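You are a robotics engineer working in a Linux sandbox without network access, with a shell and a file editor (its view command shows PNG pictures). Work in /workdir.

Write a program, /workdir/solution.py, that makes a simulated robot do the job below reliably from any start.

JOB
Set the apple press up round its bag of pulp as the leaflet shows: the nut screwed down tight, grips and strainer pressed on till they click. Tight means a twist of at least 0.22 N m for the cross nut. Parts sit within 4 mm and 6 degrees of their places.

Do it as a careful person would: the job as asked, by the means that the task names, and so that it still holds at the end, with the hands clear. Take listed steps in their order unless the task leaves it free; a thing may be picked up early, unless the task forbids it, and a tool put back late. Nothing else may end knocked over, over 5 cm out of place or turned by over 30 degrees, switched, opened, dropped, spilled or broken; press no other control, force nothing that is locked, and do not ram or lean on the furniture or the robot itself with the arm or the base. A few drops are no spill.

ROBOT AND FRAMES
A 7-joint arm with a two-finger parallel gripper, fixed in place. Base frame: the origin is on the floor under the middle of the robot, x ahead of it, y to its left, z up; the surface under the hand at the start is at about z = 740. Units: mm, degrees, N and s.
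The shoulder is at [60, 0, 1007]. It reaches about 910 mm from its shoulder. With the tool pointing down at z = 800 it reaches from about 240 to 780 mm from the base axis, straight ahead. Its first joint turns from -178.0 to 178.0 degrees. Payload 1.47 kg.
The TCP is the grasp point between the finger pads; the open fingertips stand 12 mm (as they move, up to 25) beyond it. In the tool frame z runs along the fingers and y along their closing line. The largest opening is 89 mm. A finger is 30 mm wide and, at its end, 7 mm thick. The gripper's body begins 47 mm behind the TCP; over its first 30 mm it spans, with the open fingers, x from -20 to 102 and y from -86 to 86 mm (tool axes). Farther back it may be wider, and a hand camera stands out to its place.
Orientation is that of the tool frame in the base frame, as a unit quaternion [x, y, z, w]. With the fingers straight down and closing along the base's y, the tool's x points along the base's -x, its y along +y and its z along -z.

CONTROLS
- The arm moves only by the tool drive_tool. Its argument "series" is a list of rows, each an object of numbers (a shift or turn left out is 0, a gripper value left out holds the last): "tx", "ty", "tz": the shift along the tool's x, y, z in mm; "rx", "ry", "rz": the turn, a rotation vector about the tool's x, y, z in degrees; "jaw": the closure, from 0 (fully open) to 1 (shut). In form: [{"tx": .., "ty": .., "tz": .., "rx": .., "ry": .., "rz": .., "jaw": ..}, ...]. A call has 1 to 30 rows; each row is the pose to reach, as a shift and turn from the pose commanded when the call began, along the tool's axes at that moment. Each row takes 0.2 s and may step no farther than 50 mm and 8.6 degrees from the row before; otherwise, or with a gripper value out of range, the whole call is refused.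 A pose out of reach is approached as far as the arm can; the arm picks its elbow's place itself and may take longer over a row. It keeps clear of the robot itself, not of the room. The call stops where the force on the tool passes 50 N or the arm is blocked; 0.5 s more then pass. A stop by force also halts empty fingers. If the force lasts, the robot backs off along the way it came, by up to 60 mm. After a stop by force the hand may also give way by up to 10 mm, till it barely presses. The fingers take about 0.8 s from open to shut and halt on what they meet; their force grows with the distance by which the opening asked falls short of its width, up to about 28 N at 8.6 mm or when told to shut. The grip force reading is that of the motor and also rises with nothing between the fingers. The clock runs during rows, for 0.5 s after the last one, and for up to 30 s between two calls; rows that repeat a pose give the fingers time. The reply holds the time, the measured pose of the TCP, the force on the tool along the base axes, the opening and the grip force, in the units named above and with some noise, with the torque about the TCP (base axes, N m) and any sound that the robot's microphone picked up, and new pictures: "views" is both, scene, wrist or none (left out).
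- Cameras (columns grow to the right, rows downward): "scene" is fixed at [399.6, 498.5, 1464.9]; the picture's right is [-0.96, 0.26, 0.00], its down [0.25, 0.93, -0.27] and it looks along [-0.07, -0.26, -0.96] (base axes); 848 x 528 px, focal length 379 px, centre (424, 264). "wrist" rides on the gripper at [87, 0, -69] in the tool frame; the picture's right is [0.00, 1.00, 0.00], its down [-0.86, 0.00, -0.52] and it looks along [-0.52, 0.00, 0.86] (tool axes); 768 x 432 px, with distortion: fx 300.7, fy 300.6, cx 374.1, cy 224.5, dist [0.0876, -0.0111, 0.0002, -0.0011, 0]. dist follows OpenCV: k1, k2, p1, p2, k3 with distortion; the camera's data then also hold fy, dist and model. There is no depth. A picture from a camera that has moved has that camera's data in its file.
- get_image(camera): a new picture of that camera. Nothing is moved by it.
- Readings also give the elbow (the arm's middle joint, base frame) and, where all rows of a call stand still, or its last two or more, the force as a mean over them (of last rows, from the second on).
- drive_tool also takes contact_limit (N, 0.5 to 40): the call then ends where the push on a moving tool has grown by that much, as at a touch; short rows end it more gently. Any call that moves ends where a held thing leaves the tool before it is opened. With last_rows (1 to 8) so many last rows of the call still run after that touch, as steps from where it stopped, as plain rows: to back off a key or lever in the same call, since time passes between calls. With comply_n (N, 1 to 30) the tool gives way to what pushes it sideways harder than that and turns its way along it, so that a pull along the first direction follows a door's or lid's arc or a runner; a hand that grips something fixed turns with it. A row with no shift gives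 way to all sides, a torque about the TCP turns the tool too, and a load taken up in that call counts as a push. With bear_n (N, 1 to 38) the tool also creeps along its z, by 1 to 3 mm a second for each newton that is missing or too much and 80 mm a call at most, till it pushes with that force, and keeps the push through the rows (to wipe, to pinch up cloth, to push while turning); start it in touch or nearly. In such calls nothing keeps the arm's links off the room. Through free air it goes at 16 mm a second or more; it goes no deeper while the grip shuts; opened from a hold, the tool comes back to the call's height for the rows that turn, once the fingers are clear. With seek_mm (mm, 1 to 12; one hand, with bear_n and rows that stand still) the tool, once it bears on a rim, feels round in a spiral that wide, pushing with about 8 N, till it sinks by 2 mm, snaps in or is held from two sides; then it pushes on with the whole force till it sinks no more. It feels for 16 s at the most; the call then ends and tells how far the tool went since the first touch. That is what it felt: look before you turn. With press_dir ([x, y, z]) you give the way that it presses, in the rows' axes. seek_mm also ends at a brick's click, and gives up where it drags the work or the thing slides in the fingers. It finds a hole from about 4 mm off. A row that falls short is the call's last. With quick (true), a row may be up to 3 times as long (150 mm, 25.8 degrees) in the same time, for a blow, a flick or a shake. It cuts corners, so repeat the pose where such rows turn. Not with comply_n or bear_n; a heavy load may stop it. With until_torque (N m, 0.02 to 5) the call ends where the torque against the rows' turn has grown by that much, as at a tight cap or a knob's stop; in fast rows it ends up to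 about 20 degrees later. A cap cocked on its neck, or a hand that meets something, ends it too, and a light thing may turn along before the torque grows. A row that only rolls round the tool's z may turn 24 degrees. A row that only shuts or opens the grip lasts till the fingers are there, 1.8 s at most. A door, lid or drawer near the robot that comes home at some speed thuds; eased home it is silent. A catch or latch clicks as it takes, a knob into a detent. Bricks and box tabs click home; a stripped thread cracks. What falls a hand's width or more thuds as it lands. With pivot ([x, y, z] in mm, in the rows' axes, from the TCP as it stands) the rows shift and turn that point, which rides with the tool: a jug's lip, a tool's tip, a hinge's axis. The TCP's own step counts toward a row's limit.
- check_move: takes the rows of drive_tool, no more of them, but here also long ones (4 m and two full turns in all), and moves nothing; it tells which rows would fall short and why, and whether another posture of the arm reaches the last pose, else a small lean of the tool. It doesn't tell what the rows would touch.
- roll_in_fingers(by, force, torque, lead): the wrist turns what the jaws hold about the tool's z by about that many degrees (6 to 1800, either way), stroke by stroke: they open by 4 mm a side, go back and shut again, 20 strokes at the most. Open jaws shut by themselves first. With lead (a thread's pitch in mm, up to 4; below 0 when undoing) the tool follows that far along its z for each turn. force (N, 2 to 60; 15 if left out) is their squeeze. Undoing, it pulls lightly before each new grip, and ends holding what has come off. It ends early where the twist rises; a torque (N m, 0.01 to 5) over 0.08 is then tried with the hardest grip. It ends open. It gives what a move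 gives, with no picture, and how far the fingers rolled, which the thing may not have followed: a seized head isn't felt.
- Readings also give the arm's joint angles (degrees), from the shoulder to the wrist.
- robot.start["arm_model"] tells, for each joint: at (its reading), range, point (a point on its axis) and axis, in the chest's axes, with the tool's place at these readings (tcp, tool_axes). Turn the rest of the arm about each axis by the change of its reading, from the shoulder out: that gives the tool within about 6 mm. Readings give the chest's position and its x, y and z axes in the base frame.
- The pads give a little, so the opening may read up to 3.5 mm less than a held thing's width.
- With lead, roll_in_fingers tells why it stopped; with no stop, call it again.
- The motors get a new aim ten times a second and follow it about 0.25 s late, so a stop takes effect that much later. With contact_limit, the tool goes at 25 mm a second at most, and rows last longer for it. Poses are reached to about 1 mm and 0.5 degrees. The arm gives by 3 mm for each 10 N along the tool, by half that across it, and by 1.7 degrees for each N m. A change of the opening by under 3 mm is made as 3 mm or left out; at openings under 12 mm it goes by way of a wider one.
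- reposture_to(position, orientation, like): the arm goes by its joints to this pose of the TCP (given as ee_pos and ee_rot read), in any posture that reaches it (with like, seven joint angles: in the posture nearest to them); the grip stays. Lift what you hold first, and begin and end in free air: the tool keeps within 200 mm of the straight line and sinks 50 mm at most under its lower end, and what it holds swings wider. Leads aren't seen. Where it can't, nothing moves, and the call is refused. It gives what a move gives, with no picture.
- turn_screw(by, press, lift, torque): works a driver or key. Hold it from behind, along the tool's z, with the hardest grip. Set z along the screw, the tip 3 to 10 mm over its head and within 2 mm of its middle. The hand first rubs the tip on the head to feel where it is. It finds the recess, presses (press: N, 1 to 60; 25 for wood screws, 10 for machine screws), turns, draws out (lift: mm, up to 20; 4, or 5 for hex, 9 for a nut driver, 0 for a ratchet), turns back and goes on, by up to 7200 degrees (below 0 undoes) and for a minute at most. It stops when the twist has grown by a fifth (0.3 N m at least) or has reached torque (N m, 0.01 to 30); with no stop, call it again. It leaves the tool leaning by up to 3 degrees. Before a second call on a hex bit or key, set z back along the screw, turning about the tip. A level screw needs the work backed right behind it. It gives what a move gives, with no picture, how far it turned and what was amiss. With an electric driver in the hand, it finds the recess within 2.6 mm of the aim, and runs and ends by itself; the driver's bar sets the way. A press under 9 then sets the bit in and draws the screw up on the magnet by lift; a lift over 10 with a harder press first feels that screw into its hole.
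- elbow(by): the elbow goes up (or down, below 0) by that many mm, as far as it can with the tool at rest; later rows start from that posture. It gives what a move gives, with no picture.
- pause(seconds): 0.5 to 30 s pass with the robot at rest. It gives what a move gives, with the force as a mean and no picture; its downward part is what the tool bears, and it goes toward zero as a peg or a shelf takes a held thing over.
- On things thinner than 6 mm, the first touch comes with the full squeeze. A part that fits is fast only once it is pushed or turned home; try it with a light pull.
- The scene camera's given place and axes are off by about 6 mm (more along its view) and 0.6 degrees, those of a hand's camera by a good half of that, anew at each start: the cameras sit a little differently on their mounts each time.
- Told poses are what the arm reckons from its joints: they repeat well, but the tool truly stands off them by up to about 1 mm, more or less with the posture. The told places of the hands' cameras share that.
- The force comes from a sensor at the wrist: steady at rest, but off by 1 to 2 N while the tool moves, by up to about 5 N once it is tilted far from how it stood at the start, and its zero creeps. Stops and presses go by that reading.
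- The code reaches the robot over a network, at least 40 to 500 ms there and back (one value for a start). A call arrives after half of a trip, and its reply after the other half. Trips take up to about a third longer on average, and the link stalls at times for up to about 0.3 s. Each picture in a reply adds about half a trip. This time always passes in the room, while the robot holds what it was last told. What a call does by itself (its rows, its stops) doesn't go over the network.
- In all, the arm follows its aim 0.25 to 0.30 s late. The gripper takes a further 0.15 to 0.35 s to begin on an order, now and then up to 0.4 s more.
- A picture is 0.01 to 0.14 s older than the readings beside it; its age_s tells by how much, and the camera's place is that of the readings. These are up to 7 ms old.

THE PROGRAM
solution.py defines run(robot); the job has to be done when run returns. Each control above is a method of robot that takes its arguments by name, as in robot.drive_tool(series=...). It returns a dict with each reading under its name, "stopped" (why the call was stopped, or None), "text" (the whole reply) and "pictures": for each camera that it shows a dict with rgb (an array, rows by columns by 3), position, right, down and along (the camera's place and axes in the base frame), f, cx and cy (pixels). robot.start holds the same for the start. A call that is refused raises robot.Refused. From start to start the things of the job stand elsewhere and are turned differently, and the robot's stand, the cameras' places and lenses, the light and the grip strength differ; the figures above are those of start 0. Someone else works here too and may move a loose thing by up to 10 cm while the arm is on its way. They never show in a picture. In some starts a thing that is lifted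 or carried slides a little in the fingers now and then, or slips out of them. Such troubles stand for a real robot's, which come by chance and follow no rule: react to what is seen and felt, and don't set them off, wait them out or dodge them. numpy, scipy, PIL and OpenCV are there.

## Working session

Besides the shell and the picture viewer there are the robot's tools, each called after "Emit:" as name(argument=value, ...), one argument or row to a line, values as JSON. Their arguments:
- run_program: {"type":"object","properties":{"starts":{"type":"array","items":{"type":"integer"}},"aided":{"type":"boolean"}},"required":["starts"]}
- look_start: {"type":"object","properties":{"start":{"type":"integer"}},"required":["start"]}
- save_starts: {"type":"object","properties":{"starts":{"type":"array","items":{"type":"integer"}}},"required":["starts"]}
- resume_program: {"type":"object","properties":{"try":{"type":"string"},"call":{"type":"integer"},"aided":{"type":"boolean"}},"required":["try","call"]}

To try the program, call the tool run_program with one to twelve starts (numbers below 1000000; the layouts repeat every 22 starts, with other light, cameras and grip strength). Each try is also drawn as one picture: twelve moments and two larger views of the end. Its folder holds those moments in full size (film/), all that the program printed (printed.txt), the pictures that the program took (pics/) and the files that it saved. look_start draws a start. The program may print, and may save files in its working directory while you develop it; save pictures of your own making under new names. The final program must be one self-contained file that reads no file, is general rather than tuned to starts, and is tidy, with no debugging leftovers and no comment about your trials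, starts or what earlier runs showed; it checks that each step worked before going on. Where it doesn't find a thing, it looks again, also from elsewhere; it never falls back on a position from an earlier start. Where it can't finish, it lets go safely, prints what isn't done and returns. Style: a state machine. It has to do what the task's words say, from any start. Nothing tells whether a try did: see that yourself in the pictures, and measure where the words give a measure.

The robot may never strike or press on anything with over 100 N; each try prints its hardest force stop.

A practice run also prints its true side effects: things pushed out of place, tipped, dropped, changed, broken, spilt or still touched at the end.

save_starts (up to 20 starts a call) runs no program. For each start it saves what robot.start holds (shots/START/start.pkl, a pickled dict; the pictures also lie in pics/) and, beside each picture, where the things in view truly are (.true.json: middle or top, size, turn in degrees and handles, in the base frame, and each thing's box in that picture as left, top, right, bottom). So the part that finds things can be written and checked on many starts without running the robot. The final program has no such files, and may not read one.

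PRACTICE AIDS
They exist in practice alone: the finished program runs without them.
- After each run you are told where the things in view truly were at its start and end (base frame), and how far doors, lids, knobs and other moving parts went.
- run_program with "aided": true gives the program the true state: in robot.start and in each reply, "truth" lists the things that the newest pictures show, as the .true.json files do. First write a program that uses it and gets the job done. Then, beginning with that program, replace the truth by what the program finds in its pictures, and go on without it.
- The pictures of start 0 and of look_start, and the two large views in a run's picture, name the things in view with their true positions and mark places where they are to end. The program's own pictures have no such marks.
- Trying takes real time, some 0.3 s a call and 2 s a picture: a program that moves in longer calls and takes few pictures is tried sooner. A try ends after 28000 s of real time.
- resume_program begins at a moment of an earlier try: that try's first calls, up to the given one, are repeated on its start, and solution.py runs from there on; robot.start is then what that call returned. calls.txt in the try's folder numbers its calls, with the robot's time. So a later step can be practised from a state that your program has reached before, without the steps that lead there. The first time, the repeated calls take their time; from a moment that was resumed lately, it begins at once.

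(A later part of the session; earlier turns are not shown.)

```bash
cd /workdir && cat src/h_job.py
```

```text
# ---------------------------------------------------------------- the job

NEAR_PRESS = np.array([2.0, 2.0, 1.0, 0.15, 0.15, 0.3])
SLIDES = (4, 8, 12, -5)
SLIPS = [shift(x) for x in (3, -3, 6, -6)] + [turn(y=angle) for angle in (9, -9, 20, -20)]
HOPS = [(0, 0), (1.4, 0), (-1.4, 0), (0, 1.4), (0, -1.4), (2, 2), (-2, -2), (2, -2), (-2, 2)]
ON_THREAD = np.array([1.5, 1.5, 5.0, 0.5, 0.5, 6.0])
WRIST_END, CRANK, TIGHT, FIRMEST = 168.0, 46.0, 0.38, 44.0


class Job:
    """A state machine: each state is a method that returns the next state."""
    TRIES = 16

    def __init__(self, robot):
        self.robot, self.arm = robot, Arm(robot)
        self.site = self.planner = self.move = None
        self.steps, self.tries, self.shunned, self.lost = list(LEAFLET), 0, [], []
        self.held = self.hold = self.first_hold = self.grasped_at = self.planned_in = self.placed = None
        self.drift, self.trail, self.tight_at = np.eye(4), [], 0.0
        self.fastened = self.doubtful = self.shaken = False

    @property
    def step(self):
        return self.steps[0]

    @property
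    def frame(self):
        return self.step.frame(self.site.assembly)

    def run(self):
        state = self.survey
        while state:
            try:
                state = state()
            except Exception as trouble:
                print(f"{self.steps[0].kind if self.steps else 'end'}: {trouble}")
                state = self.recover if self.steps else None

    # ---- moving and looking

    @property
    def carried(self):
        """The hand and what it holds, each as (shape, pose in the tool's frame)."""
        hand = [(finger_shape(self.arm.opening), np.eye(4)), (HAND, np.eye(4))]
        return hand + ([(self.held.shape, self.hold)] if self.held else [])

    def is_clear(self, tool):
        """Whether the hand and what it holds have room at a tool pose."""
        standing = self.site.things(self.held) + self.site.bounds if self.site else []
        return all(gap((shape, tool @ pose), other) > 10 for shape, pose in self.carried for other in standing)

    def can_stand(self, tool, opening):
        """Whether the arm reaches a pose, and has ample room there and above it."""
        joints, reached = self.arm.kinematics.solve(tool)
        return reached[0] and (self.planner is None or self.planner.clearance([tool], opening, joints[0]) > 10)

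    def travel(self, goal, opening=None):
        """Carries the hand and what it holds over everything on the bench to a pose."""
        points = np.vstack(solids_of([*self.carried, (finger_shape(0), np.eye(4))]))
        way = self.arm.kinematics.forward(np.linspace(*self.arm.joints_to(goal), 15))[0]
        hang = max(-(points @ pose[2, :3]).min() for pose in (self.arm.aim, *way, goal))
        self.arm.travel(goal, max(BENCH_Z + SPINDLE_Z, self.site.top if self.site else 0) + 60 + hang, self.is_clear, opening)

    def skim(self, goal):
        """Carries the held part to a pose as low as is safe, so that it can't fall far."""
        way = self.planner.low_way(self.held, self.carried, *self.arm.joints_to(goal))
        self.log("low way", way is not None and len(way))
        if way is None:
            self.travel(goal)
        else:
            self.arm.follow([*way, goal])

    def views_of(self, point, distance, rolls=range(-180, 180, 30)):
        """Pictures of a point from above and from three sides, as far as the arm gets there."""
        pictures, way, kinematics = [], bearing(point - self.arm.kinematics.shoulder), self.arm.kinematics
        for side, pitches in ((180, (31, 15, 40)), *[(side, (0, 15, 40, 52)) for side in (265, 95, 20)]):
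            choices = list(itertools.product(pitches, rolls))
            views = np.array([viewpoint(point, way + side, pitch, distance, roll) for pitch, roll in choices])
            costs = kinematics.strain(kinematics.solve(views)[0]) + [2 * pitches.index(pitch) + abs(roll) / 180 for pitch, roll in choices]
            view = next((view for view in views[np.argsort(costs)] if self.can_stand(view, MAX_OPENING)), None)
            if view is not None:
                self.travel(view, MAX_OPENING)
                pictures.append(self.arm.look())
        return pictures

    def sweep(self, aside=0.0):
        """Pictures of the whole bench, which the scene camera tells the direction of."""
        arm, shoulder = self.arm, self.arm.kinematics.shoulder
        scene = Picture(self.robot.get_image(camera="scene")["pictures"]["scene"], Camera())
        bench = scene.on_level(np.argwhere(scene.colours[::4, ::4] == BENCH)[:, ::-1] * 4, BENCH_Z) - shoulder
        ways = bearing(bench[length(bench[:, :2]) < 900].T)
        middle = (np.mean(np.percentile(ways, [2, 98])) if len(ways) > 50 else 0) + aside
        ways = np.minimum(middle + np.arange(-60, 61, 30), 104 - np.arange(40, -1, -10))
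        pictures = []
        for way in ways if bearing(arm.pose[:3, 3] - shoulder) < ways.mean() else ways[::-1]:
            self.travel(shift(*shoulder[:2]) @ turn(z=way) @ shift(470, 0, BENCH_Z + 420) @ tool_down(180, 32), MAX_OPENING)
            pictures.append(arm.look())
        return pictures

    def read_hold(self, picture):
        """Measures how the part sits in the fingers: as it was grasped, as it was last seen, slid or swung."""
        part, tool, others = self.held, self.arm.pose, self.seen_things(self.held)
        pads, last = tool @ shift(z=fingertip(self.move.width) - 8), tool @ self.hold
        down = -unit(UP - tool[2, 1] * tool[:3, 1])
        guesses = [(0, tool @ self.first_hold, WIDE), (0.03, last, COARSE[1:])]
        guesses += [(0.03, last, WIDE)] * (self.hold is not self.first_hold)
        guesses += [(0.05, shift(*slide * down) @ last, WIDE) for slide in SLIDES]
        guesses += [(0.06, pads @ slip @ inverse(pads) @ last, COARSE[1:]) for slip in SLIPS]
        rating, kk = -1, 0
        for cost, guess, rounds in guesses:
            if rating < 0.6 or cost < 0.06:
                pose = in_fingers(part.shape, guess, pads, picture, rounds + FINE, others)
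                merit = support(part.shape, pose, [picture], others) - cost
                kk = cost if merit > rating else kk
                rating, part.pose = (merit, pose) if merit > rating else (rating, part.pose)
        self.log("hold", rating, kk, as_vector(inverse(pads) @ part.pose @ inverse(self.first_hold) @ inverse(tool) @ pads))
        if rating < 0.25:
            self.doubtful = True
            raise Trouble("it isn't seen in the fingers")
        self.hold = inverse(tool) @ part.pose

    def has_hold(self):
        return self.arm.opening > max(self.move.width - 5.5, 0.6)

    def check_hold(self):
        if not self.has_hold():
            raise Trouble("it left the fingers")

    def seen_things(self, *but):
        """The things of the site where the latest picture of the press has them."""
        return [(shape, self.drift @ pose) for shape, pose in self.site.things(*but)]

    def read_press(self, picture, part):
        """Measures how far the press stands from where the arm, in this posture, takes it to be."""
        frame = self.site.press.pose @ shift(z=BAG_Z)
        self.drift = fit([thing for thing in self.site.assembly if thing is not part], [picture], NEAR_PRESS, frame,
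                         WIDE[1:] + FINE, [(part.shape, self.drift @ part.pose)])
        self.log("press", as_vector(inverse(frame) @ self.drift @ frame))

    def read_part(self, part):
        """Measures a part at the press in a new picture, and tells how well the picture bears it out."""
        picture = self.arm.look()
        self.read_press(picture, part)
        if part.kind == "grip" and self.placed:
            on_nut = inverse(self.frame) @ part.pose
            self.site.refresh([self.site.assembly[NUT]], picture, self.drift)
            part.pose = self.frame @ on_nut
        others, guesses, spread = self.seen_things(part), [self.drift @ part.pose], LOOSE
        if part.kind == "nut" and self.step.kind == "nut" and length((part.pose - self.site.press.pose)[:2, 3]) < 5:
            guesses = [self.drift @ self.site.press.pose @ shift(z=NUT_Z + height) @ turn(z=angle)
                       for height in (0, 5, 10) for angle in range(0, 180, 6)]
            guesses, spread = sorted(guesses, key=lambda pose: -likeness(part.shape, pose, [picture], others))[:4], ON_THREAD
        rating, pose = best_refined(part.shape, guesses, [picture], spread, WIDE[len(guesses) == 1:] + FINE, others)
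        part.pose = inverse(self.drift) @ pose
        self.site.refresh(self.step.concerned(self.site.assembly), picture, self.drift)
        return rating, picture

    def tool_for(self, pose):
        """The tool's pose that has the held part at this pose of the site."""
        return self.drift @ pose @ inverse(self.hold)

    def rise(self, height):
        """Goes straight up, gently at first, as far as the arm reaches."""
        poses = [shift(z=z) @ self.arm.aim for z in (3, 8, 16, 30, 50, 80, height) if z <= height]
        reached = self.arm.kinematics.solve(poses)[1]
        self.arm.follow([pose for k, pose in enumerate(poses) if k < 4 or reached[k]], or_short=True)

    def forget(self, *parts):
        """Has parts searched for, beginning where they were last."""
        self.lost += [part for part in parts if part in self.site.loose]
        self.site.loose = [thing for thing in self.site.loose if thing not in parts]

    def log(self, *values):
        pass

    # ---- states

    def survey(self):
        arm, sweep = self.arm, self.sweep(15 * (self.tries % 3) * (-1) ** self.tries)
        sight_fingers(sweep, arm.pose, arm.opening)
        view = TopView(sweep, shift(z=BENCH_Z), (-100, -700), (800, 700))
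        rated = [best_fit("press", guess, sweep, []) for guess in view.guesses(SHAPES["press"], np.eye(4), 3)]
        rating, press = max(rated, key=lambda pair: pair[0], default=(0, None))
        if rating < 0.3:
            raise Trouble("the press isn't in view")
        pictures = sweep + self.views_of(apply(press.pose, 90 * UP), 370, (0,))
        rated = [best_fit("press", press.pose @ turn(z=yaw), pictures, []) for yaw in range(-14, 15, 7)]
        press = max(rated, key=lambda pair: pair[0])[1]
        upright = shift(*press.pose[:3, 3]) @ turn(z=bearing(press.pose[:2, 0]))
        press.pose = fit([(press.shape, upright), (SHAPES["spindle"], upright)], pictures, (6, 6, 2, 0, 0, 3), upright,
                         COARSE[1:] + FINE + FINE, camera=arm.camera) @ upright
        self.log("press rating", rate(press, pictures, []), support(*press, pictures, []), likeness(*press, pictures, []), as_vector(press.pose), as_vector(arm.camera.mount))
        if rate(press, pictures, []) < 0.52:
            raise Trouble("the press isn't seen well")
        self.site = Site(press, pictures, arm.kinematics.shoulder)
        self.site.take_stock(pictures)
        self.planner, self.tries = Planner(self.site, arm.kinematics), 0
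        self.log("survey", as_vector(press.pose), as_vector(arm.camera.mount), [k for k in STOCK if self.site.missing(k)])
        return self.plan

    def plan(self):
        if not self.steps:
            return self.finish
        self.tries += 1
        if self.tries > self.TRIES:
            return self.give_up
        step = self.step
        parts = [thing for thing in self.site.loose if thing.kind == step.kind]
        if not parts:
            raise Trouble("it isn't in view")
        self.placed = next((part for part in parts if step.has(part, self.frame, self.fastened)), None)
        if self.placed:
            self.travel(self.planner.view_of(self.placed), MAX_OPENING)
            return self.inspect
        strays = sorted(filter(self.site.on_press, self.site.loose), key=lambda part: -part.centre[2])
        if strays[1:] or strays and strays[0].kind != step.kind:
            self.move = self.planner.clearing(strays[0], self.shunned)
        else:
            self.move = self.planner.next_move(strays or parts, step.routes(self.frame), self.shunned)
        if self.move is None:
            self.forget(*strays[:1] or parts)
            raise Trouble("no grasp fits")
        self.planned_in = self.frame
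        self.log("plan", step.kind, self.move.purpose, getattr(self.move, "cost", 0), self.move.part.centre, apply(self.move.tool, [0, 0, fingertip(self.move.width)]), self.move.tool[2, [0, 2]])
        return self.approach

    def approach(self):
        """Goes over the part and checks that it and its neighbours still lie as they were seen."""
        move, site, part = self.move, self.site, self.move.part
        ready, before = part.pose @ move.pick @ shift(z=-move.back), part.centre
        height = max(ready[2, 3] + 55, site.bench_z + 150)
        hovers = [shift(z=height - pose[2, 3]) @ pose for pose in (ready @ shift(z=-back) for back in (60, 30, 0))]
        self.travel(next((pose for pose in hovers[:-1] if self.can_stand(pose, move.opening)), hovers[-1]), move.opening)
        self.drift = np.eye(4)
        if site.on_press(part):
            rating, picture = self.read_part(part)
        else:
            picture = self.arm.look()
            rating = site.find_again(part, picture)
        self.log("seen", rating, part.centre - before)
        if rating < Site.LIKELY:
            part.pose = move.origin
            self.forget(part)
        self.forget(*site.review([picture], before, 0.25))
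        if self.lost:
            return self.search
        change = as_vector(inverse(move.origin) @ part.pose)
        if length(part.centre - before) > 9 or length(change[3:]) > 12:
            return self.plan
        return self.drag if move.purpose == DRAG else self.grasp

    def drag(self):
        """Draws a part over the bench with the shut fingertips on its top; how it then lies has to be seen."""
        arm, move = self.arm, self.move
        tool = move.part.pose @ move.pick
        arm.follow([shift(z=arm.aim[2, 3] - tool[2, 3]) @ tool, shift(z=25) @ tool])
        if not arm.move(shift(z=-4) @ tool, 3, contact_limit=3):
            arm.bear(arm.line(move.route[-1] @ inverse(move.origin) @ arm.aim, 6), 5)
            move.part.pose = move.route[-1]
        self.log("dragged", arm.pose[:3, 3] - tool[:3, 3], arm.force, arm.stopped)
        self.rise(80)
        self.forget(move.part)
        return self.search

    def grasp(self):
        arm, move = self.arm, self.move
        goal = self.grasped_at = self.drift @ move.part.pose @ move.pick
        ready = goal @ shift(z=-move.back)
        arm.follow([shift(z=arm.aim[2, 3] - ready[2, 3]) @ ready, shift(z=50) @ ready])
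        arm.settle(shift(z=42) @ ready, 0.8)
        if not arm.drive(arm.line(ready, 5) + arm.line(goal, 5, ready), contact_limit=5):
            if length((arm.pose - goal)[:3, 3]) > 2.5:
                raise Trouble("the fingers met something on the way down")
            arm.move(shift(z=1) @ arm.aim)
        arm.set_opening(0)
< truncated lines 279-375 >
...- goal[2, 3]) @ goal] * 2
        way += arm.line(shift(z=-5) @ goal, max(1.2, (way[0][2, 3] - goal[2, 3] + 5) / 27), way[0])
        arm.drive(way, contact_limit=3.5)
        return arm.pose[2, 3] - goal[2, 3]

    def next_aside(self, aside, idle, hops):
        """Where to try next, from how the readings at the touch differ from the idle ones: the way that a bevel
        pushes the part, else away from the spot of the rim round it that it stands on, else round about."""
        arm, press = self.arm, self.drift @ self.site.press.pose
        force, torque = arm.force - idle[0], 1000 * (arm.torque - idle[1])
        if length(force[:2]) > 1.4 and length(aside) < 3:
            return aside + 0.9 * unit(force[:2])
        if self.step.gate and force[2] > 2 and length(aside) < 4:
            spot = arm.pose[:2, 3] + (torque[[1, 0]] * [-1, 1] + (arm.pose @ self.hold - arm.pose)[2, 3] * force[:2]) / force[2]
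            self.log("spot", (spot - press[:2, 3]) @ press[:2, :2])
            return aside - 1.2 * unit(spot - press[:2, 3])
        return press[:2, :2] @ next(hops, (0, 0))

    def lower(self):
        """Lowers the part till it touches.  If that comes too early, it measures again and tries beside."""
        arm, step, fitting = self.arm, self.step, self.move.purpose == FIT
        slack, hops, aside = step.slack if fitting else 4.0, iter(HOPS), np.zeros(2)
        for attempt in range(len(HOPS) + 1 if fitting else 2):
            if attempt:
                arm.move(shift(z=self.tool_for(self.move.route[-2])[2, 3] - arm.aim[2, 3]) @ arm.aim, 6)
                self.centre_on(-2)
            idle, height = (arm.force, arm.torque), self.descend(aside)
            self.check_hold()
            self.log("lowered", attempt, height, bool(arm.stopped), aside @ self.site.press.pose[:2, :2])
            if fitting and height >= slack:
                height -= arm.pose[2, 3]
                if attempt and step.bearers is BY_PRESS and step.turns is ANY_TURN:
                    arm.bear([arm.aim] * 2, 8, seek_mm=4)
                else:
                    arm.drive([shift(z=-2) @ arm.aim] * 3)
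                height += arm.pose[2, 3]
                self.log("pushed", height, (arm.force - idle[0]) @ self.site.press.pose[:3, :3])
            if height < slack:
                return self.start_thread if step.kind == "nut" and fitting else self.release
            aside = self.next_aside(aside, idle, hops)
        raise Trouble("it doesn't go into its place")

    def start_thread(self):
        """Gives the nut its first part of a turn, bearing on it lightly."""
        arm, centre = self.arm, (self.arm.aim @ self.hold)[:3, 3]
        angles = np.arange(6, min(180, WRIST_END - arm.joints[6]), 6)
        arm.bear([about(centre, turn(z=-angle)) @ arm.aim for angle in angles], 3, until_torque=0.3)
        self.log('started', 'z', (inverse(self.drift @ self.site.press.pose) @ arm.pose @ self.hold)[2, 3], 'j7', arm.joints[6], 'F', arm.force, 'T', arm.torque, arm.opening, arm.stopped)
        return self.release

    def release(self):
        arm, part, move = self.arm, self.held, self.move
        part.pose, self.held, self.trail = inverse(self.drift) @ arm.pose @ self.hold, None, []
        arm.set_opening(move.width + 8)
        if move.purpose == TOPPLE or not rises_past(part, part.pose @ move.tool, move.width + 8):
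            arm.move(arm.aim @ shift(z=-BACK), 8, opening=move.width + 14)
        self.rise(70 if arm.aim[2, 3] < BENCH_Z + 260 else 45)
        if move.purpose == FIT:
            self.placed, self.fastened = part, "snap" in arm.heard
            part.pose = shift(z=min(0, move.route[-1][2, 3] - part.pose[2, 3])) @ part.pose
            return self.inspect
        if move.purpose == TOPPLE or self.doubtful or part.kind in HALVES and part.pose[2, 2] < 0.9:
            self.forget(part)
            return self.search
        part.pose = self.site.settled(part)
        return self.plan

    def inspect(self):
        """Checks that the part sits in its place, and goes on to fasten it or to the next step."""
        part, step, site = self.placed, self.step, self.site
        rating, picture = self.read_part(part)
        self.log("placed", rating, as_vector(inverse(self.frame @ step.seat_of(part, self.frame)) @ part.pose))
        if rating < 0.4:
            self.forget(part)
            raise Trouble("it isn't seen in its place")
        if not step.has(part, self.frame, self.fastened):
            self.placed, self.fastened = None, False
            return self.plan
        if step.proud and not self.fastened:
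            return self.spin if part.kind == "nut" else self.press_home
        part.seat = step.seat_of(part, self.frame)
        if not step.proud:
            x, y, _ = apply(inverse(site.press.pose), part.centre) - apply(part.seat, part.shape.middle)
            yaw = bearing((inverse(site.press.pose @ part.seat) @ part.pose)[:2, 0])
            part.pose = site.press.pose @ shift(x, y) @ part.seat @ about(part.shape.middle, turn(z=yaw))
            site.refresh([part], picture, self.drift)
        site.loose.remove(part)
        site.fitted.append(part)
        self.steps.pop(0)
        self.move, self.placed, self.tries, self.shunned, self.fastened = None, None, 0, [], False
        if part.kind == "nut":
            self.tight_at = bearing(part.pose[:2, 0])
        if part.kind == "grip": self.log("nut back", wrap(bearing(site.assembly[NUT].pose[:2, 0]) - self.tight_at))
        if part.kind == "grip" and wrap(bearing(site.assembly[NUT].pose[:2, 0]) - self.tight_at) > 5:
            return self.spin
        return self.plan

    def crank(self, angle):
        """The tool's pose that has the shut fingertips beside the nut's hub, in this direction from it."""
        point = apply(self.drift @ self.site.press.pose, (NUT_Z + 10) * UP) + CRANK * turn(z=angle)[:3, 0]
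        return shift(*point) @ tool_down(bearing(self.site.press.centre - self.arm.kinematics.shoulder) + 180) @ shift(z=-fingertip(0))

    def twist(self, idle):
        """The tool's twist on the nut in N m, from how its readings differ from the idle ones."""
        arm = self.arm
        lever = (arm.pose - self.drift @ self.site.press.pose)[:3, 3] / 1000
        return arm.torque[2] - idle[1][2] + np.cross(lever, arm.force - idle[0])[2]

    def spin(self):
        """Pushes the nut round by its bar with the shut fingers, slowly as it gets stiff, till it is tight."""
        arm, nut = self.arm, self.placed or self.site.assembly[NUT]
        angle = first = bearing(nut.pose[:2, 0]) + 90
        self.travel(shift(z=50) @ self.crank(angle), 0)
        if not arm.move(self.crank(angle), 5, contact_limit=4):
            raise Trouble("the fingers met something on the way down")
        arm.rest()
        idle, wary = (arm.force, arm.torque), 0
        while self.twist(idle) < TIGHT:
            if first - angle > 10 * 360:
                raise Trouble("the thread doesn't take it")
            if wary > 0 or self.twist(idle) > 0.12:
                angle, wary = angle - 3, wary - 1
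                arm.drive([self.crank(angle)] * 3)
            else:
                stopped = not arm.drive([self.crank(angle - 10 * k) for k in range(1, 16)], contact_limit=5)
                angle += wrap(bearing((arm.aim - self.drift @ self.site.press.pose)[:2, 3]) - angle)
                wary = 6 * stopped
            self.log('spin', first - angle, self.twist(idle), arm.force - idle[0], bool(arm.stopped))
        arm.drive([self.crank(angle + back) for back in (5, 10, 15, 20, 25)])
        self.rise(50)
        arm.set_opening(60)
        if self.placed:
            self.fastened = True
            return self.inspect
        self.site.refresh([nut], arm.look(), self.drift)
        self.tight_at = bearing(nut.pose[:2, 0])
        return self.plan

    def press_home(self):
        """Presses on the part with the shut fingers, harder step by step, till it clicks."""
        arm, part = self.arm, self.placed
        tool = self.planner.pressing(apply(part.pose, part.shape.high[2] * UP), (0, -8, 8))
        if tool is None:
            raise Trouble("the fingers can't get at it")
        self.travel(shift(z=35) @ tool, 0)
        self.read_press(arm.look(), part)
        tool = self.drift @ tool
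        arm.settle(shift(z=6) @ tool)
        idle = arm.force
        if arm.move(shift(z=-5) @ tool, 1.2, contact_limit=4) or arm.pose[2, 3] - tool[2, 3] > 4:
            raise Trouble("the fingers didn't come down on it")
        self.log("touch", (arm.pose - tool)[:3, 3], arm.force)
        while "snap" not in arm.heard and arm.force[2] - idle[2] < FIRMEST:
            sideways = 0.2 * (arm.force - idle)[:2]
            if not arm.drive([shift(*sideways, -2) @ arm.aim] * 2) or length((arm.pose - tool)[:3, 3]) > 7:
                raise Trouble("the fingers slid off it")
        self.log("pushed", (arm.aim - tool)[:3, 3], (arm.pose - tool)[:3, 3], arm.force, arm.heard)
        self.rise(70)
        arm.set_opening(50)
        self.fastened = True
        return self.inspect

    def recover(self):
        """Gets the hand empty and clear."""
        arm, trail = self.arm, self.trail
        self.tries, self.trail = self.tries + 1, []
        if self.tries > self.TRIES:
            return self.give_up
        if self.site is None:
            return self.survey
        arm.rest(1.0)
        if self.move:
            self.shunned.append(self.move.tool)
        if self.held and self.has_hold():
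            arm.follow([shift(z=max(0, pose[2, 3] - arm.aim[2, 3])) @ arm.aim for pose in trail[-1:]] + trail[::-1])
            return self.put_back if self.doubtful else self.set_aside
        if self.held:
            self.held.pose = arm.pose @ self.hold
            self.shaken |= bool(length((self.held.centre - self.site.press.centre)[:2]) < 220)
        if self.move and not self.placed:
            self.forget(self.move.part)
            arm.set_opening(max(arm.opening + 8, self.move.width + 8))
        self.held = None
        self.rise(50)
        return self.search

    def set_aside(self):
        """Finds a place to put the held part down: where it came from, else a free spot."""
        move, part, planner = self.move, self.held, self.planner
        back = [[shift(z=z) @ move.origin @ turn(z=yaw) for z in (50, 0)] for yaw in self.step.turns if move.origin[2, 2] > 0.99]
        choices = [back] if move.purpose == FIT and length((move.origin - self.site.press.pose)[:2, 3]) > 160 else []
        choices += [planner.to_free_spots(part, [rest]) for rest in RESTS[part.kind][:2]]
        choices += [planner.to_free_spots(part, [grounded(part.shape, -(self.grasped_at @ self.hold)[2, :3])])]
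        for routes in filter(None, choices):
            route = planner.best_route(part, self.hold, move.width, routes)
            if route:
                move.route, move.purpose, move.tool = route, SHIFT, inverse(self.hold)
                self.drift, self.doubtful = np.eye(4), True
                return self.carry
        return self.put_back

    def put_back(self):
        """Sets the held part down by feel where it was picked; how it then lies has to be seen."""
        self.skim(shift(z=50) @ self.grasped_at)
        self.arm.move(self.grasped_at, 4, contact_limit=4)
        self.move.purpose, self.drift = TOPPLE, np.eye(4)
        return self.release

    def search(self):
        """Looks closely for what is missing: round where the trouble was, then where there is a hint of it.
        After a fall near the press, the last parts that were laid on it have to be inspected again."""
        site, visited = self.site, []
        spots = [part.centre for part in [*self.lost, self.placed] if part][:1]
        self.move, self.placed, self.drift = None, None, np.eye(4)
        while len(visited) < 4 and (spots or site.missing(self.step.kind)):
            visited.append(spots.pop(0) if spots else self.hint(visited))
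            spots += self.look_round(visited[-1])
            spots = [spot for spot in spots if all(length((spot - old)[:2]) > 100 for old in visited)]
        for _ in range(2 * self.shaken):
            if site.fitted and not LEAFLET[len(site.fitted) - 1].proud:
                site.loose.append(site.fitted.pop())
        self.steps, self.lost, self.shaken = LEAFLET[len(site.fitted):], [], False
        self.log("searched", [(k, site.missing(k)) for k in STOCK if site.missing(k)])
        return self.plan

    def hint(self, visited):
        """The likeliest spot for the missing part, by pictures of the whole bench, that hasn't been visited."""
        site = self.site
        found = site.hunt(self.step.kind, self.sweep(15 * ((self.tries + len(visited)) % 3 - 1)))
        self.log("hint", *[f"{thing.centre.round()} {thing.note.round(2)}" for _, thing in found[:3]])
        spots = [thing.centre for rating, thing in found if rating > Site.LIKELY] + [site.press.centre] + [thing.centre for _, thing in found]
        return next((spot for spot in spots if all(length((spot - old)[:2]) > 100 for old in visited)), site.press.centre)

    def look_round(self, spot):
        """Takes in the missing parts that close pictures show round a spot.  Gives the spots of those too far to be sure of."""
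        site, further = self.site, []
        over_press = bool(length((spot - site.press.centre)[:2]) < 110)
        spot = np.r_[spot[:2], site.top - 30 if over_press else site.bench_z + 20]
        pictures = self.views_of(spot, 330)
        self.forget(*site.review(pictures, spot, 0.35))
        for kind in [kind for kind in STOCK for _ in range(site.missing(kind)) if pictures]:
            guesses = [part.pose for part in self.lost if part.kind == kind] + self.step.seats(self.frame) * (over_press and kind == self.step.kind)
            found = site.hunt(kind, pictures, spot, guesses)
            self.log("hunt", kind, spot, *[f"{thing.centre.round()} {thing.pose[2, :3].round(2)} {thing.note.round(2)}" for _, thing in found[:2]])
            if found and found[0][0] > Site.LIKELY:
                part = found[0][1]
                if length((part.centre - spot)[:2]) > 170:
                    further.append(part.centre)
                else:
                    site.loose.append(part)
        return further

    def give_up(self):
        """Puts what the hand holds back where it was picked, lets go and goes up."""
        arm = self.arm
        try:
            if self.held and self.has_hold():
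                self.put_back()
            arm.set_opening(arm.opening + 10)
            self.rise(80)
        except Exception as trouble:
            print(f"The hand couldn't be cleared: {trouble}")
        print("Not done:", ", ".join(step.kind for step in self.steps))

    def finish(self):
        self.arm.follow(self.arm.ascent(self.arm.aim, BENCH_Z + 440, self.is_clear), MAX_OPENING)
        print("The press is set up.")


def run(robot):
    Job(robot).run()
```

```bash
cd /workdir && sed -n 276,378p src/h_job.py
```

```text
                raise Trouble("the fingers met something on the way down")
            arm.move(shift(z=1) @ arm.aim)
        arm.set_opening(0)
        self.log("grasp", arm.opening, move.width, as_vector(inverse(self.grasped_at) @ arm.pose), arm.force)
        if not -4.5 < arm.opening - move.width < 2.5 or arm.opening < 0.6:
            raise Trouble("the fingers didn't close on it")
        self.hold = self.first_hold = inverse(move.tool)
        self.drift, self.doubtful = np.eye(4), False
        if move.purpose == TIP:
            return self.tip
        self.held = move.part
        return self.lift

    def tip(self):
        """Rolls a part upright, with its weight on the bench."""
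        arm, move = self.arm, self.move
        aside = self.grasped_at @ inverse(move.origin @ move.tool)
        rows, last = [], arm.aim
        for pose in move.route:
            rows += arm.line(aside @ pose @ move.tool, start=last)
            last = rows[-1]
        if not arm.drive(rows + [last], contact_limit=12):
            raise Trouble("it met something on the bench")
        self.log("tipped", arm.opening, arm.force, arm.torque)
        self.held = move.part
        return self.release

    def lift(self):
        self.fastened, self.arm.heard = False, ""
        if not self.arm.move(shift(z=8) @ self.arm.aim, 4, contact_limit=15):
            self.check_hold()
            self.held = None
            raise Trouble("it is stuck")
        self.rise(40)
        self.log("lifted", self.arm.opening, self.arm.force, self.arm.torque)
        self.check_hold()
        self.read_hold(self.arm.look())
        return self.carry

    def carry(self):
        """Takes the part to the start of its route; if it has slid in the fingers, of a route that is still open."""
        move = self.move
        if self.has_slid():
            routes = self.step.routes(self.planned_in) if move.purpose == FIT else [move.route]
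            move.route = self.planner.best_route(self.held, self.hold, move.width, routes)
            if move.route is None:
                raise Trouble("it has slid too far in the fingers")
            move.tool = inverse(self.hold)
        self.skim(shift(z=4) @ self.tool_for(move.route[0]))
        self.check_hold()
        return self.line_up

    def has_slid(self):
        slip = as_vector(self.hold @ self.move.tool)
        return length(slip[:3]) > 4 or length(slip[3:]) > 4

    def line_up(self):
        """Takes the part along its route to just over its place, measuring on the way."""
        arm, move = self.arm, self.move
        for k in range(len(move.route) - 1):
            if k and not arm.move(self.tool_for(move.route[k]), 5, contact_limit=5):
                raise Trouble("it met something on the way in")
            if k == 0 or move.route[k][2, 3] < move.route[k - 1][2, 3] - 1:
                self.centre_on(k)
            self.trail.append(arm.aim)
        return self.lower

    def centre_on(self, k):
        """Brings the held part to a pose of its route by what the pictures show of it and of what it has to meet."""
        arm, move, site = self.arm, self.move, self.site
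        for _ in range(3):
            before, picture = self.tool_for(move.route[k]), arm.look()
            self.read_hold(picture)
            if move.purpose == FIT:
                self.held.pose = inverse(self.drift) @ self.held.pose
                self.read_press(picture, self.held)
                self.held.pose = inverse(self.drift) @ arm.pose @ self.hold
                site.refresh(self.step.concerned(site.assembly), picture, self.drift)
                move.route = [self.frame @ inverse(self.planned_in) @ pose for pose in move.route]
                self.log("frame", as_vector(inverse(site.press.pose) @ self.frame), as_vector(inverse(self.planned_in) @ self.frame))
                self.planned_in = self.frame
            if self.has_slid() and self.planner.best_route(self.held, self.hold, move.width, [move.route]) is None:
                raise Trouble("it has slid too far in the fingers")
            change = as_vector(inverse(before) @ self.tool_for(move.route[k]))
            arm.settle(self.tool_for(move.route[k]))
            self.check_hold()
            if length(change[:3]) < 3 and length(change[3:]) < 3:
                break

    def descend(self, aside):
        """Lowers the part, shifted aside, till it touches.  Tells how far over its goal it then is."""
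        arm, goal = self.arm, self.tool_for(self.move.route[-1])
        if self.move.purpose == FIT and self.step.gate:
            gate = self.step.frame(self.site.assembly, self.step.gate)
            over = shift(*aside) @ self.tool_for(gate @ inverse(self.frame) @ self.move.route[-1])
            way = [shift(z=arm.aim[2, 3] - goal[2, 3]) @ over] * 2
            if not arm.drive(way + arm.line(shift(z=18) @ over, 1.5, way[0]), contact_limit=3.5):
                return arm.pose[2, 3] - goal[2, 3]
        goal = shift(*aside) @ goal
        way = [shift(z=arm.aim[2, 3] - goal[2, 3]) @ goal] * 2
        way += arm.line(shift(z=-5) @ goal, max(1.2, (way[0][2, 3] - goal[2, 3] + 5) / 27), way[0])
        arm.drive(way, contact_limit=3.5)
        return arm.pose[2, 3] - goal[2, 3]
```

```bash
cd /workdir && python3 tmp/sm.py 035 2>/dev/null | sed -n 150,260p; cat lg; cat dev/gym.py dev/x.py; ls runs | tail -12
```

```text
      #848 strainer seen 0.50 [-0.7 2.7 -0.0]
      #871 strainer seen 0.52 [-0.5 2.8 -0.0]
      #894 strainer seen 0.44 [-1.0 2.5 -0.0]
      #917 strainer seen 0.48 [-0.2 1.9 -0.0]
      #940 strainer seen 0.44 [-0.2 3.1 -0.0]
      #963 strainer seen 0.42 [-0.7 3.3 -0.0]
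      #986 strainer seen 0.41 [-0.5 3.2 -0.0]
      #1006 strainer seen 0.49 [-0.5 2.3 -0.0]
      #1029 strainer seen 0.42 [-1.5 3.0 0.0]
035_start121 finish 1525
      #43 green half carry: it left the fingers
      #67 green half shift it
      #105 green half shift it
      #141 green half shift it
      #199 red half DROP
      #199 red half lift: it left the fingers
      #232 red half carry: it left the fingers
      #275 red half shift it
      #275 red half seen 0.42 [-5.2 -0.9 0.2]
      #297 red half shift it
      #333 red half shift it
      #367 red half shift it
      #403 red half tip it
      #415 red half seen 0.47 [-14.7 -1.2 -0.0]
      #435 red half hold 0.61 [-0.5, -0.3, 4.0, 0.0, 0.3, 0.3]
      #435 red half hold 0.61 [-0.5, -0.3, 4.0, 0.0, 0.3, 0.3]
      #435 red half hold 0.62 [-0.5, -0.4, 5.6, 0.0, 0.3, 0.3]
      #464 pin carry: it left the fingers
      #506 pin DROP
      #506 pin carry: it left the fingers
      #526 pin shift it
      #534 pin hold 0.71 [0.0, 0.2, 7.5, -0.0, -4.5, 0.4]
      #539 pin hold 0.75 [0.1, 0.1, 7.3, 0.0, -4.2, 0.5]
      #554 pin DROP
      #554 pin lift: it left the fingers
      #584 pin hold 0.75 [-5.6, -0.1, 5.1, -0.6, -0.7, 0.7]
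      #652 half plate carry: it left the fingers
      #715 half plate DROP
      #715 half plate carry: it left the fingers
      #778 block carry: it left the fingers
      #837 block hold 0.42 [2.7, -0.0, 4.2, 0.1, 1.9, -0.1]
      #837 block hold 0.68 [1.9, -0.0, 6.3, 0.2, 4.9, 0.0]
      #930 block hold 0.82 [1.6, -0.0, 4.3, 0.2, 2.8, 0.0]
      #930 block hold 0.80 [1.5, -0.0, 4.5, 0.2, 2.7, 0.0]
      #974 block hold 0.72 [-0.8, -0.0, 2.3, 0.5, 7.1, -0.1]
      #980 block hold 0.20 [0.4, 0.2, 11.7, 0.6, 7.4, 1.0]
      #980 block line_up: it isn't seen in the fingers
      #1006 block shift it
      #1019 block DROP
      #1019 block carry: it left the fingers
      #1080 thrust plate hold 0.82 [0.7, -0.0, 5.2, 0.2, 0.5, 0.1]
      #1080 thrust plate hold 0.83 [0.6, -0.0, 5.4, 0.3, 0.4, 0.1]
      #1115 nut carry: it left the fingers
      #1220 grip carry: it left the fingers
      #1311 grip carry: it left the fingers
      #1343 grip DROP
      #1343 grip lift: it left the fingers
      #1438 strainer carry: it left the fingers
      #1485 strainer hold 0.40 [-2.5, 0.4, 2.7, -0.7, 0.6, -0.2]
035_start122 give_up 705
      #43 green half carry: it left the fingers
      #81 green half seen 0.51 [0.07 0.06 -0.09]
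      #97 green half hold 0.55 [-1.2, 0.1, 2.3, -0.7, -4.6, -0.3]
      #97 green half hold 0.62 [-1.1, -0.0, 4.2, -1.1, -4.7, -0.2]
      #97 green half hold 0.62 [-1.2, -0.1, 4.1, -0.9, -4.7, -0.2]
      #128 red half carry: it left the fingers
      #165 red half hold 0.61 [-1.2, -0.5, 0.4, 0.7, 4.6, 0.3]
      #165 red half hold 0.60 [-1.8, -0.6, 0.4, 0.2, 10.6, 0.4]
      #165 red half hold 0.60 [-2.0, -0.6, 0.3, 0.2, 12.2, 0.6]
      #165 red half line_up: it met something on the way in
      #182 red half hold 0.57 [-2.3, -0.6, 0.8, 0.2, 14.9, 0.4]
      #218 red half hold 0.57 [-1.1, 0.2, 2.6, -1.0, -6.3, -0.4]
      #218 red half hold 0.64 [-1.5, 0.2, 3.2, -0.9, -8.5, -0.2]
      #218 red half line_up: it met something on the way in
      #229 red half hold 0.56 [-2.4, -0.0, 5.0, -1.7, -10.9, -0.6]
      #265 red half hold 0.59 [-1.2, -0.4, 0.5, 0.5, 9.2, 0.3]
      #265 red half hold 0.60 [-1.4, -0.5, 0.6, 0.2, 11.3, 0.4]
      #265 red half line_up: it met something on the way in
      #282 red half hold 0.61 [-1.8, -0.4, 1.1, 0.0, 15.1, 0.3]
      #282 red half hold 0.61 [-1.8, -0.4, 1.2, -0.0, 15.1, 0.2]
      #321 red half DROP
      #321 red half carry: it left the fingers
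      #325 searched [('red half', 1)]
      #422 red half plan: it isn't in view
      #424 searched [('red half', 1)]
      #507 red half plan: it isn't in view
      #509 searched [('red half', 1)]
      #597 red half plan: it isn't in view
      #599 searched [('red half', 1)]
035_start123 finish 991
      #123 pin carry: it left the fingers
      #230 half plate grasp: the fingers didn't close on it
      #264 half plate carry: it left the fingers
      #393 block DROP
      #393 block lift: it left the fingers
      #448 block DROP
      #448 block carry: it left the fingers
      #561 nut shift it
      #573 nut DROP
      #573 nut carry: it left the fingers
      #593 nut shift it
      #637 nut carry: it left the fingers
      #660 nut shift it
      #664 nut grasp: the fingers didn't close on it
      #845 dish carry: it left the fingers
      #877 dish hold 0.78 [-1.1, -0.2, 3.2, 0.4, -0.8, 0.2]
      #882 dish hold 0.77 [-0.5, -0.3, 3.1, 0.5, 0.2, 0.2]
      #902 strainer carry: it left the fingers
      #930 strainer shift it
green half {1: 15}
red half {1: 16}
#!/bin/sh
# lg RUN FROM TO : log lines between two call numbers
awk -v a=$2 -v b=$3 '/^[a-z_]+ #/{n=substr($2,2)+0; if(n>=a&&n<=b) printf "\n%s %s:", $1, $2; next} n>=a&&n<=b{sub(/^ +/,""); gsub(/; the commanded.*/,""); printf " | %s", $0}' runs/$1/log.txt | grep -v ':$' | cut -c1-${4:-700}


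# ================= drop gym (dev only)
KN={'half plate':'half plate','press block':'block','thrust plate':'thrust plate','blue juice dish':'dish','green basket half':'green half','red basket half':'red half','basket pin':'pin','cross nut':'nut','outlet strainer':'strainer','yellow grip':'grip'}
G=dict(rng=None,done={},kind=None,seen={})
_skim=Job.skim
def _skim2(self,goal):
    arm=self.arm;i=len(LEAFLET)-len(self.steps)
    if G['rng'] is None: G['rng']=np.random.default_rng(int(abs(self.site.press.pose[:2,3]).sum()*1000))
    rng=G['rng']
    if self.move.purpose==FIT and G['done'].get(i,0)<1:
        G['done'][i]=1
        if rng.uniform()<DROPS.get(i,0):
            far=np.exp(rng.uniform(np.log(45),np.log(600)))-48
            way=self.planner.low_way(self.held,self.carried,*arm.joints_to(goal))
            if way is not None:
                way=np.array([arm.aim,*way]);ds=np.r_[0,np.cumsum(length(np.diff(way[:,:3,3],axis=0)))]
                arm.follow(way[:max(1,(ds<far).sum())])
                arm.move(arm.aim@turn(*rng.normal(0,5,3)))
                arm.drive([arm.aim]*3,self.move.width+14)
                arm.set_opening(0);G['kind']=self.held.kind
                _out(f'   INJECT {self.held.kind} far={far+48:.0f} at {_fmt((arm.pose@self.hold)[:3,3])} press {_fmt((inverse(self.site.press.pose)@arm.pose@self.hold)[:3,3])}')
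                raise Trouble('it left the fingers')
    return _skim(self,goal)
Job.skim=_skim2
_search=Job.search
def _search2(self):
    old=list(self.site.loose);G['seen']={}
    r=_search(self)
    for t in self.site.loose:
        if t not in old:
            c=[x for x in G['seen'].values() if KN.get(x['name'])==t.kind];x=min(c,key=lambda x:length(t.centre-x['centre']),default=None)
            _out(f'   ADOPT {t.kind} {_fmt(t.centre)} up {_fmt(t.pose[2,:3])} tilt {np.degrees(np.arccos(np.clip(t.pose[2,2],-1,1))):.0f}'+(f" TRUE {x['centre']} tilt {x['tilt']} z {x['foot_top_z']}" if x else ' NO TRUTH'))
    for x in G['seen'].values():
        k=KN.get(x['name'])
        if k and min([length(t.centre-x['centre']) for t in self.site.loose+self.site.fitted if t.kind==k]+[999])>22: _out(f"   UNKNOWN {k} {x['centre']} tilt {x['tilt']} z {x['foot_top_z']}")
    return r
Job.search=_search2
_look3=Arm.look
def _look4(self):
    p=_look3(self)
    for x in TRUTH: G['seen'][x['name'],*np.round(np.array(x['centre'])/10)]=x
    return p
Arm.look=_look4
_next=Planner.next_move
def _next2(self,parts,routes,shun):
    i=len(LEAFLET)-len(JOB[0].steps)
    if i in DRAGS and ('drag',i) not in G:
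        G['drag',i]=1;m=self.dragging(parts[0])
        if m: return m
    return _next(self,parts,routes,shun)
Planner.next_move=_next2
STOP=lambda job,name: name=='plan' and len(LEAFLET)-len(job.steps)>=LAST
DROPS={0:.4,1:.5,2:.3,3:.3,4:.5,5:.5,6:.15,7:.15,8:.15,9:.15,10:.15,11:.15,12:.6,13:.7,14:.4,15:.4,16:.7,17:.7};DRAGS=(7,);LAST=99
034_start112
034_start113
035_start114
035_start115
035_start116
035_start117
035_start118
035_start119
035_start120
035_start121
035_start122
035_start123
```

```bash
cd /workdir && ./lg 035_start122 28 135 520
```

```text
plan #31: | plan green half fit it 3.64 [422.0 613.4 791.3] [67.1 -42.9 89.0] [-0.00 -1.00]
approach #31: | look 35 | seen 0.64 [0.40 0.65 -0.25]
grasp #35: | grasp 10.00 8.80 [-0.15 -0.07 0.32 0.06 -0.05 -0.05] [-0.20 -0.40 0.10]
lift #40: | lifted 10.00 [0.0 -0.1 -2.2] [-0.02 0.09 -0.01] | look 43 | hold 0.51 0 [-0.45 -0.02 0.27 -0.11 -0.26 -0.12]
carry #43: | drive_tool.out of reach, approached as far as the arm can: row 2 (row 2: the arm is stretched; short by 1.0 mm and 4.0 degrees) | drive_tool.heard: thud | INJECT green half far=358 at [429.9 499.9 1041.3] press [23.4 101.7 302.6] | TROUBLE it left the fingers
recover #47: | drive_tool.out of reach, approached as far as the arm can: row 2 (row 2: the arm is stretched; short by 7.0 mm and 0.0 degrees)
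search #50: | look 53 | look 57 | look 61 | look 65 | hunt green half [404.2 475.1 858.8] [254. 380. 794.] [-0.04  0.03  1.  ] [ 498.18    0.54 1506.84    0.94   -0.3     0.  ] [254. 380. 794.] [-0.05  0.03  1.  ] [ 478.51    0.53 1495.28    0.93   -0.27    0.  ] | look 69 | look 73 | look 77 | look 81 | hunt green half [253.5 380.3 758.8] [246. 384. 791.] [-0. -0.  1.] [ 422.67    0.47 1790.1     0.8    -0.      0.02] [246. 384. 792.] [-0. -0.  1.] [ 393.86    0.47 1795.29    0.8     0.03    0.  ] | searched [] | 
plan #81: | plan green half fit it 3.54 [245.8 384.5 791.4] [67.4 42.3 93.1] [0.17 -0.98]
approach #81: | look 85 | seen 0.51 [0.07 0.06 -0.09]
grasp #85: | grasp 10.40 8.80 [0.30 0.38 -0.21 0.33 0.02 -0.05] [-0.30 0.10 -0.10]
lift #91: | lifted 10.40 [-0.1 -0.3 -2.4] [0.11 0.10 0.01] | look 94 | hold 0.56 0 [-0.35 0.01 0.67 -0.19 -0.17 0.02]
carry #94: | low way False
line_up #97: | look 98 | hold 0.55 0.06 [-1.2 0.1 2.3 -0.7 -4.6 -0.3] | press [-0.37 0.06 -0.54 -0.10 0.09 0.03] | frame [0.00 0.00 0.00 0.00 0.00 0.00] [0.00 0.00 0.00 0.00 0.00 0.00] | look 102 | hold 0.62 0.03 [-1.1 -0.0 4.2 -1.1 -4.7 -0.2] | press [-0.42 0.01 -0.52 -0.06 0.10 0.04] | frame [0.00 0.00 0.00 0.00 0.00 0.00] [0.00 0.00 0.00 0.00 0.00 0.00] | look 107 | hold 0.62 0.03 [-1.2 -0.1 4.1 -0.9 -4.7 -0.2] | press [0.25 0.09 -0.55 0.04 -0.00 0.03] | frame [0.00 0.00 0.00 0.00 0.00 0.00] [0.00 0.00 0.00 0.00
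lower #111: | lowered 0 -0.35 True [0.00 0.00]
inspect #114: | look 115 | press [-0.46 0.13 -0.85 -0.07 0.10 0.04] | placed 0.67 [0.07 0.28 0.14 0.18 0.55 0.13]
plan #115: | plan red half fit it 0.95 [214.0 524.8 791.4] [77.5 0.0 89.0] [-0.00 -1.00]
approach #115: | look 119 | seen 0.70 [-1.4 3.4 -0.3]
grasp #119: | grasp 14.00 13.00 [-0.11 0.22 -0.70 -0.15 0.01 0.07] [-0.50 -0.60 -0.10]
lift #125: | lifted 14.00 [0.0 -0.3 -2.1] [0.01 0.04 0.00] | look 128 | hold 0.61 0 [0.5 0.0 1.2 0.1 -0.0 -0.2]
carry #128: | INJECT red half far=46 at [251.0 554.2 790.8] press [-64.7 266.5 52.1] | TROUBLE it left the fingers
search #135: | look 139 | look 143 | look 147 | look 151 | hunt red half [218.7 527.7 758.8] [217. 528. 791.] [ 0. -0.  1.] [1413.81    0.66 2125.41    1.23   -0.01    0.02] [217. 528. 791.] [ 0. -0.  1.] [1413.34    0.66 2125.47    1.23   -0.01    0.02] | searched [] | ADOPT red half [216.5 527.7 791.3] up [0.00 -0.00 1.00] tilt 0 TRUE [218.0, 530.0, 792.0] tilt 0 z [740.0, 845.0]
```

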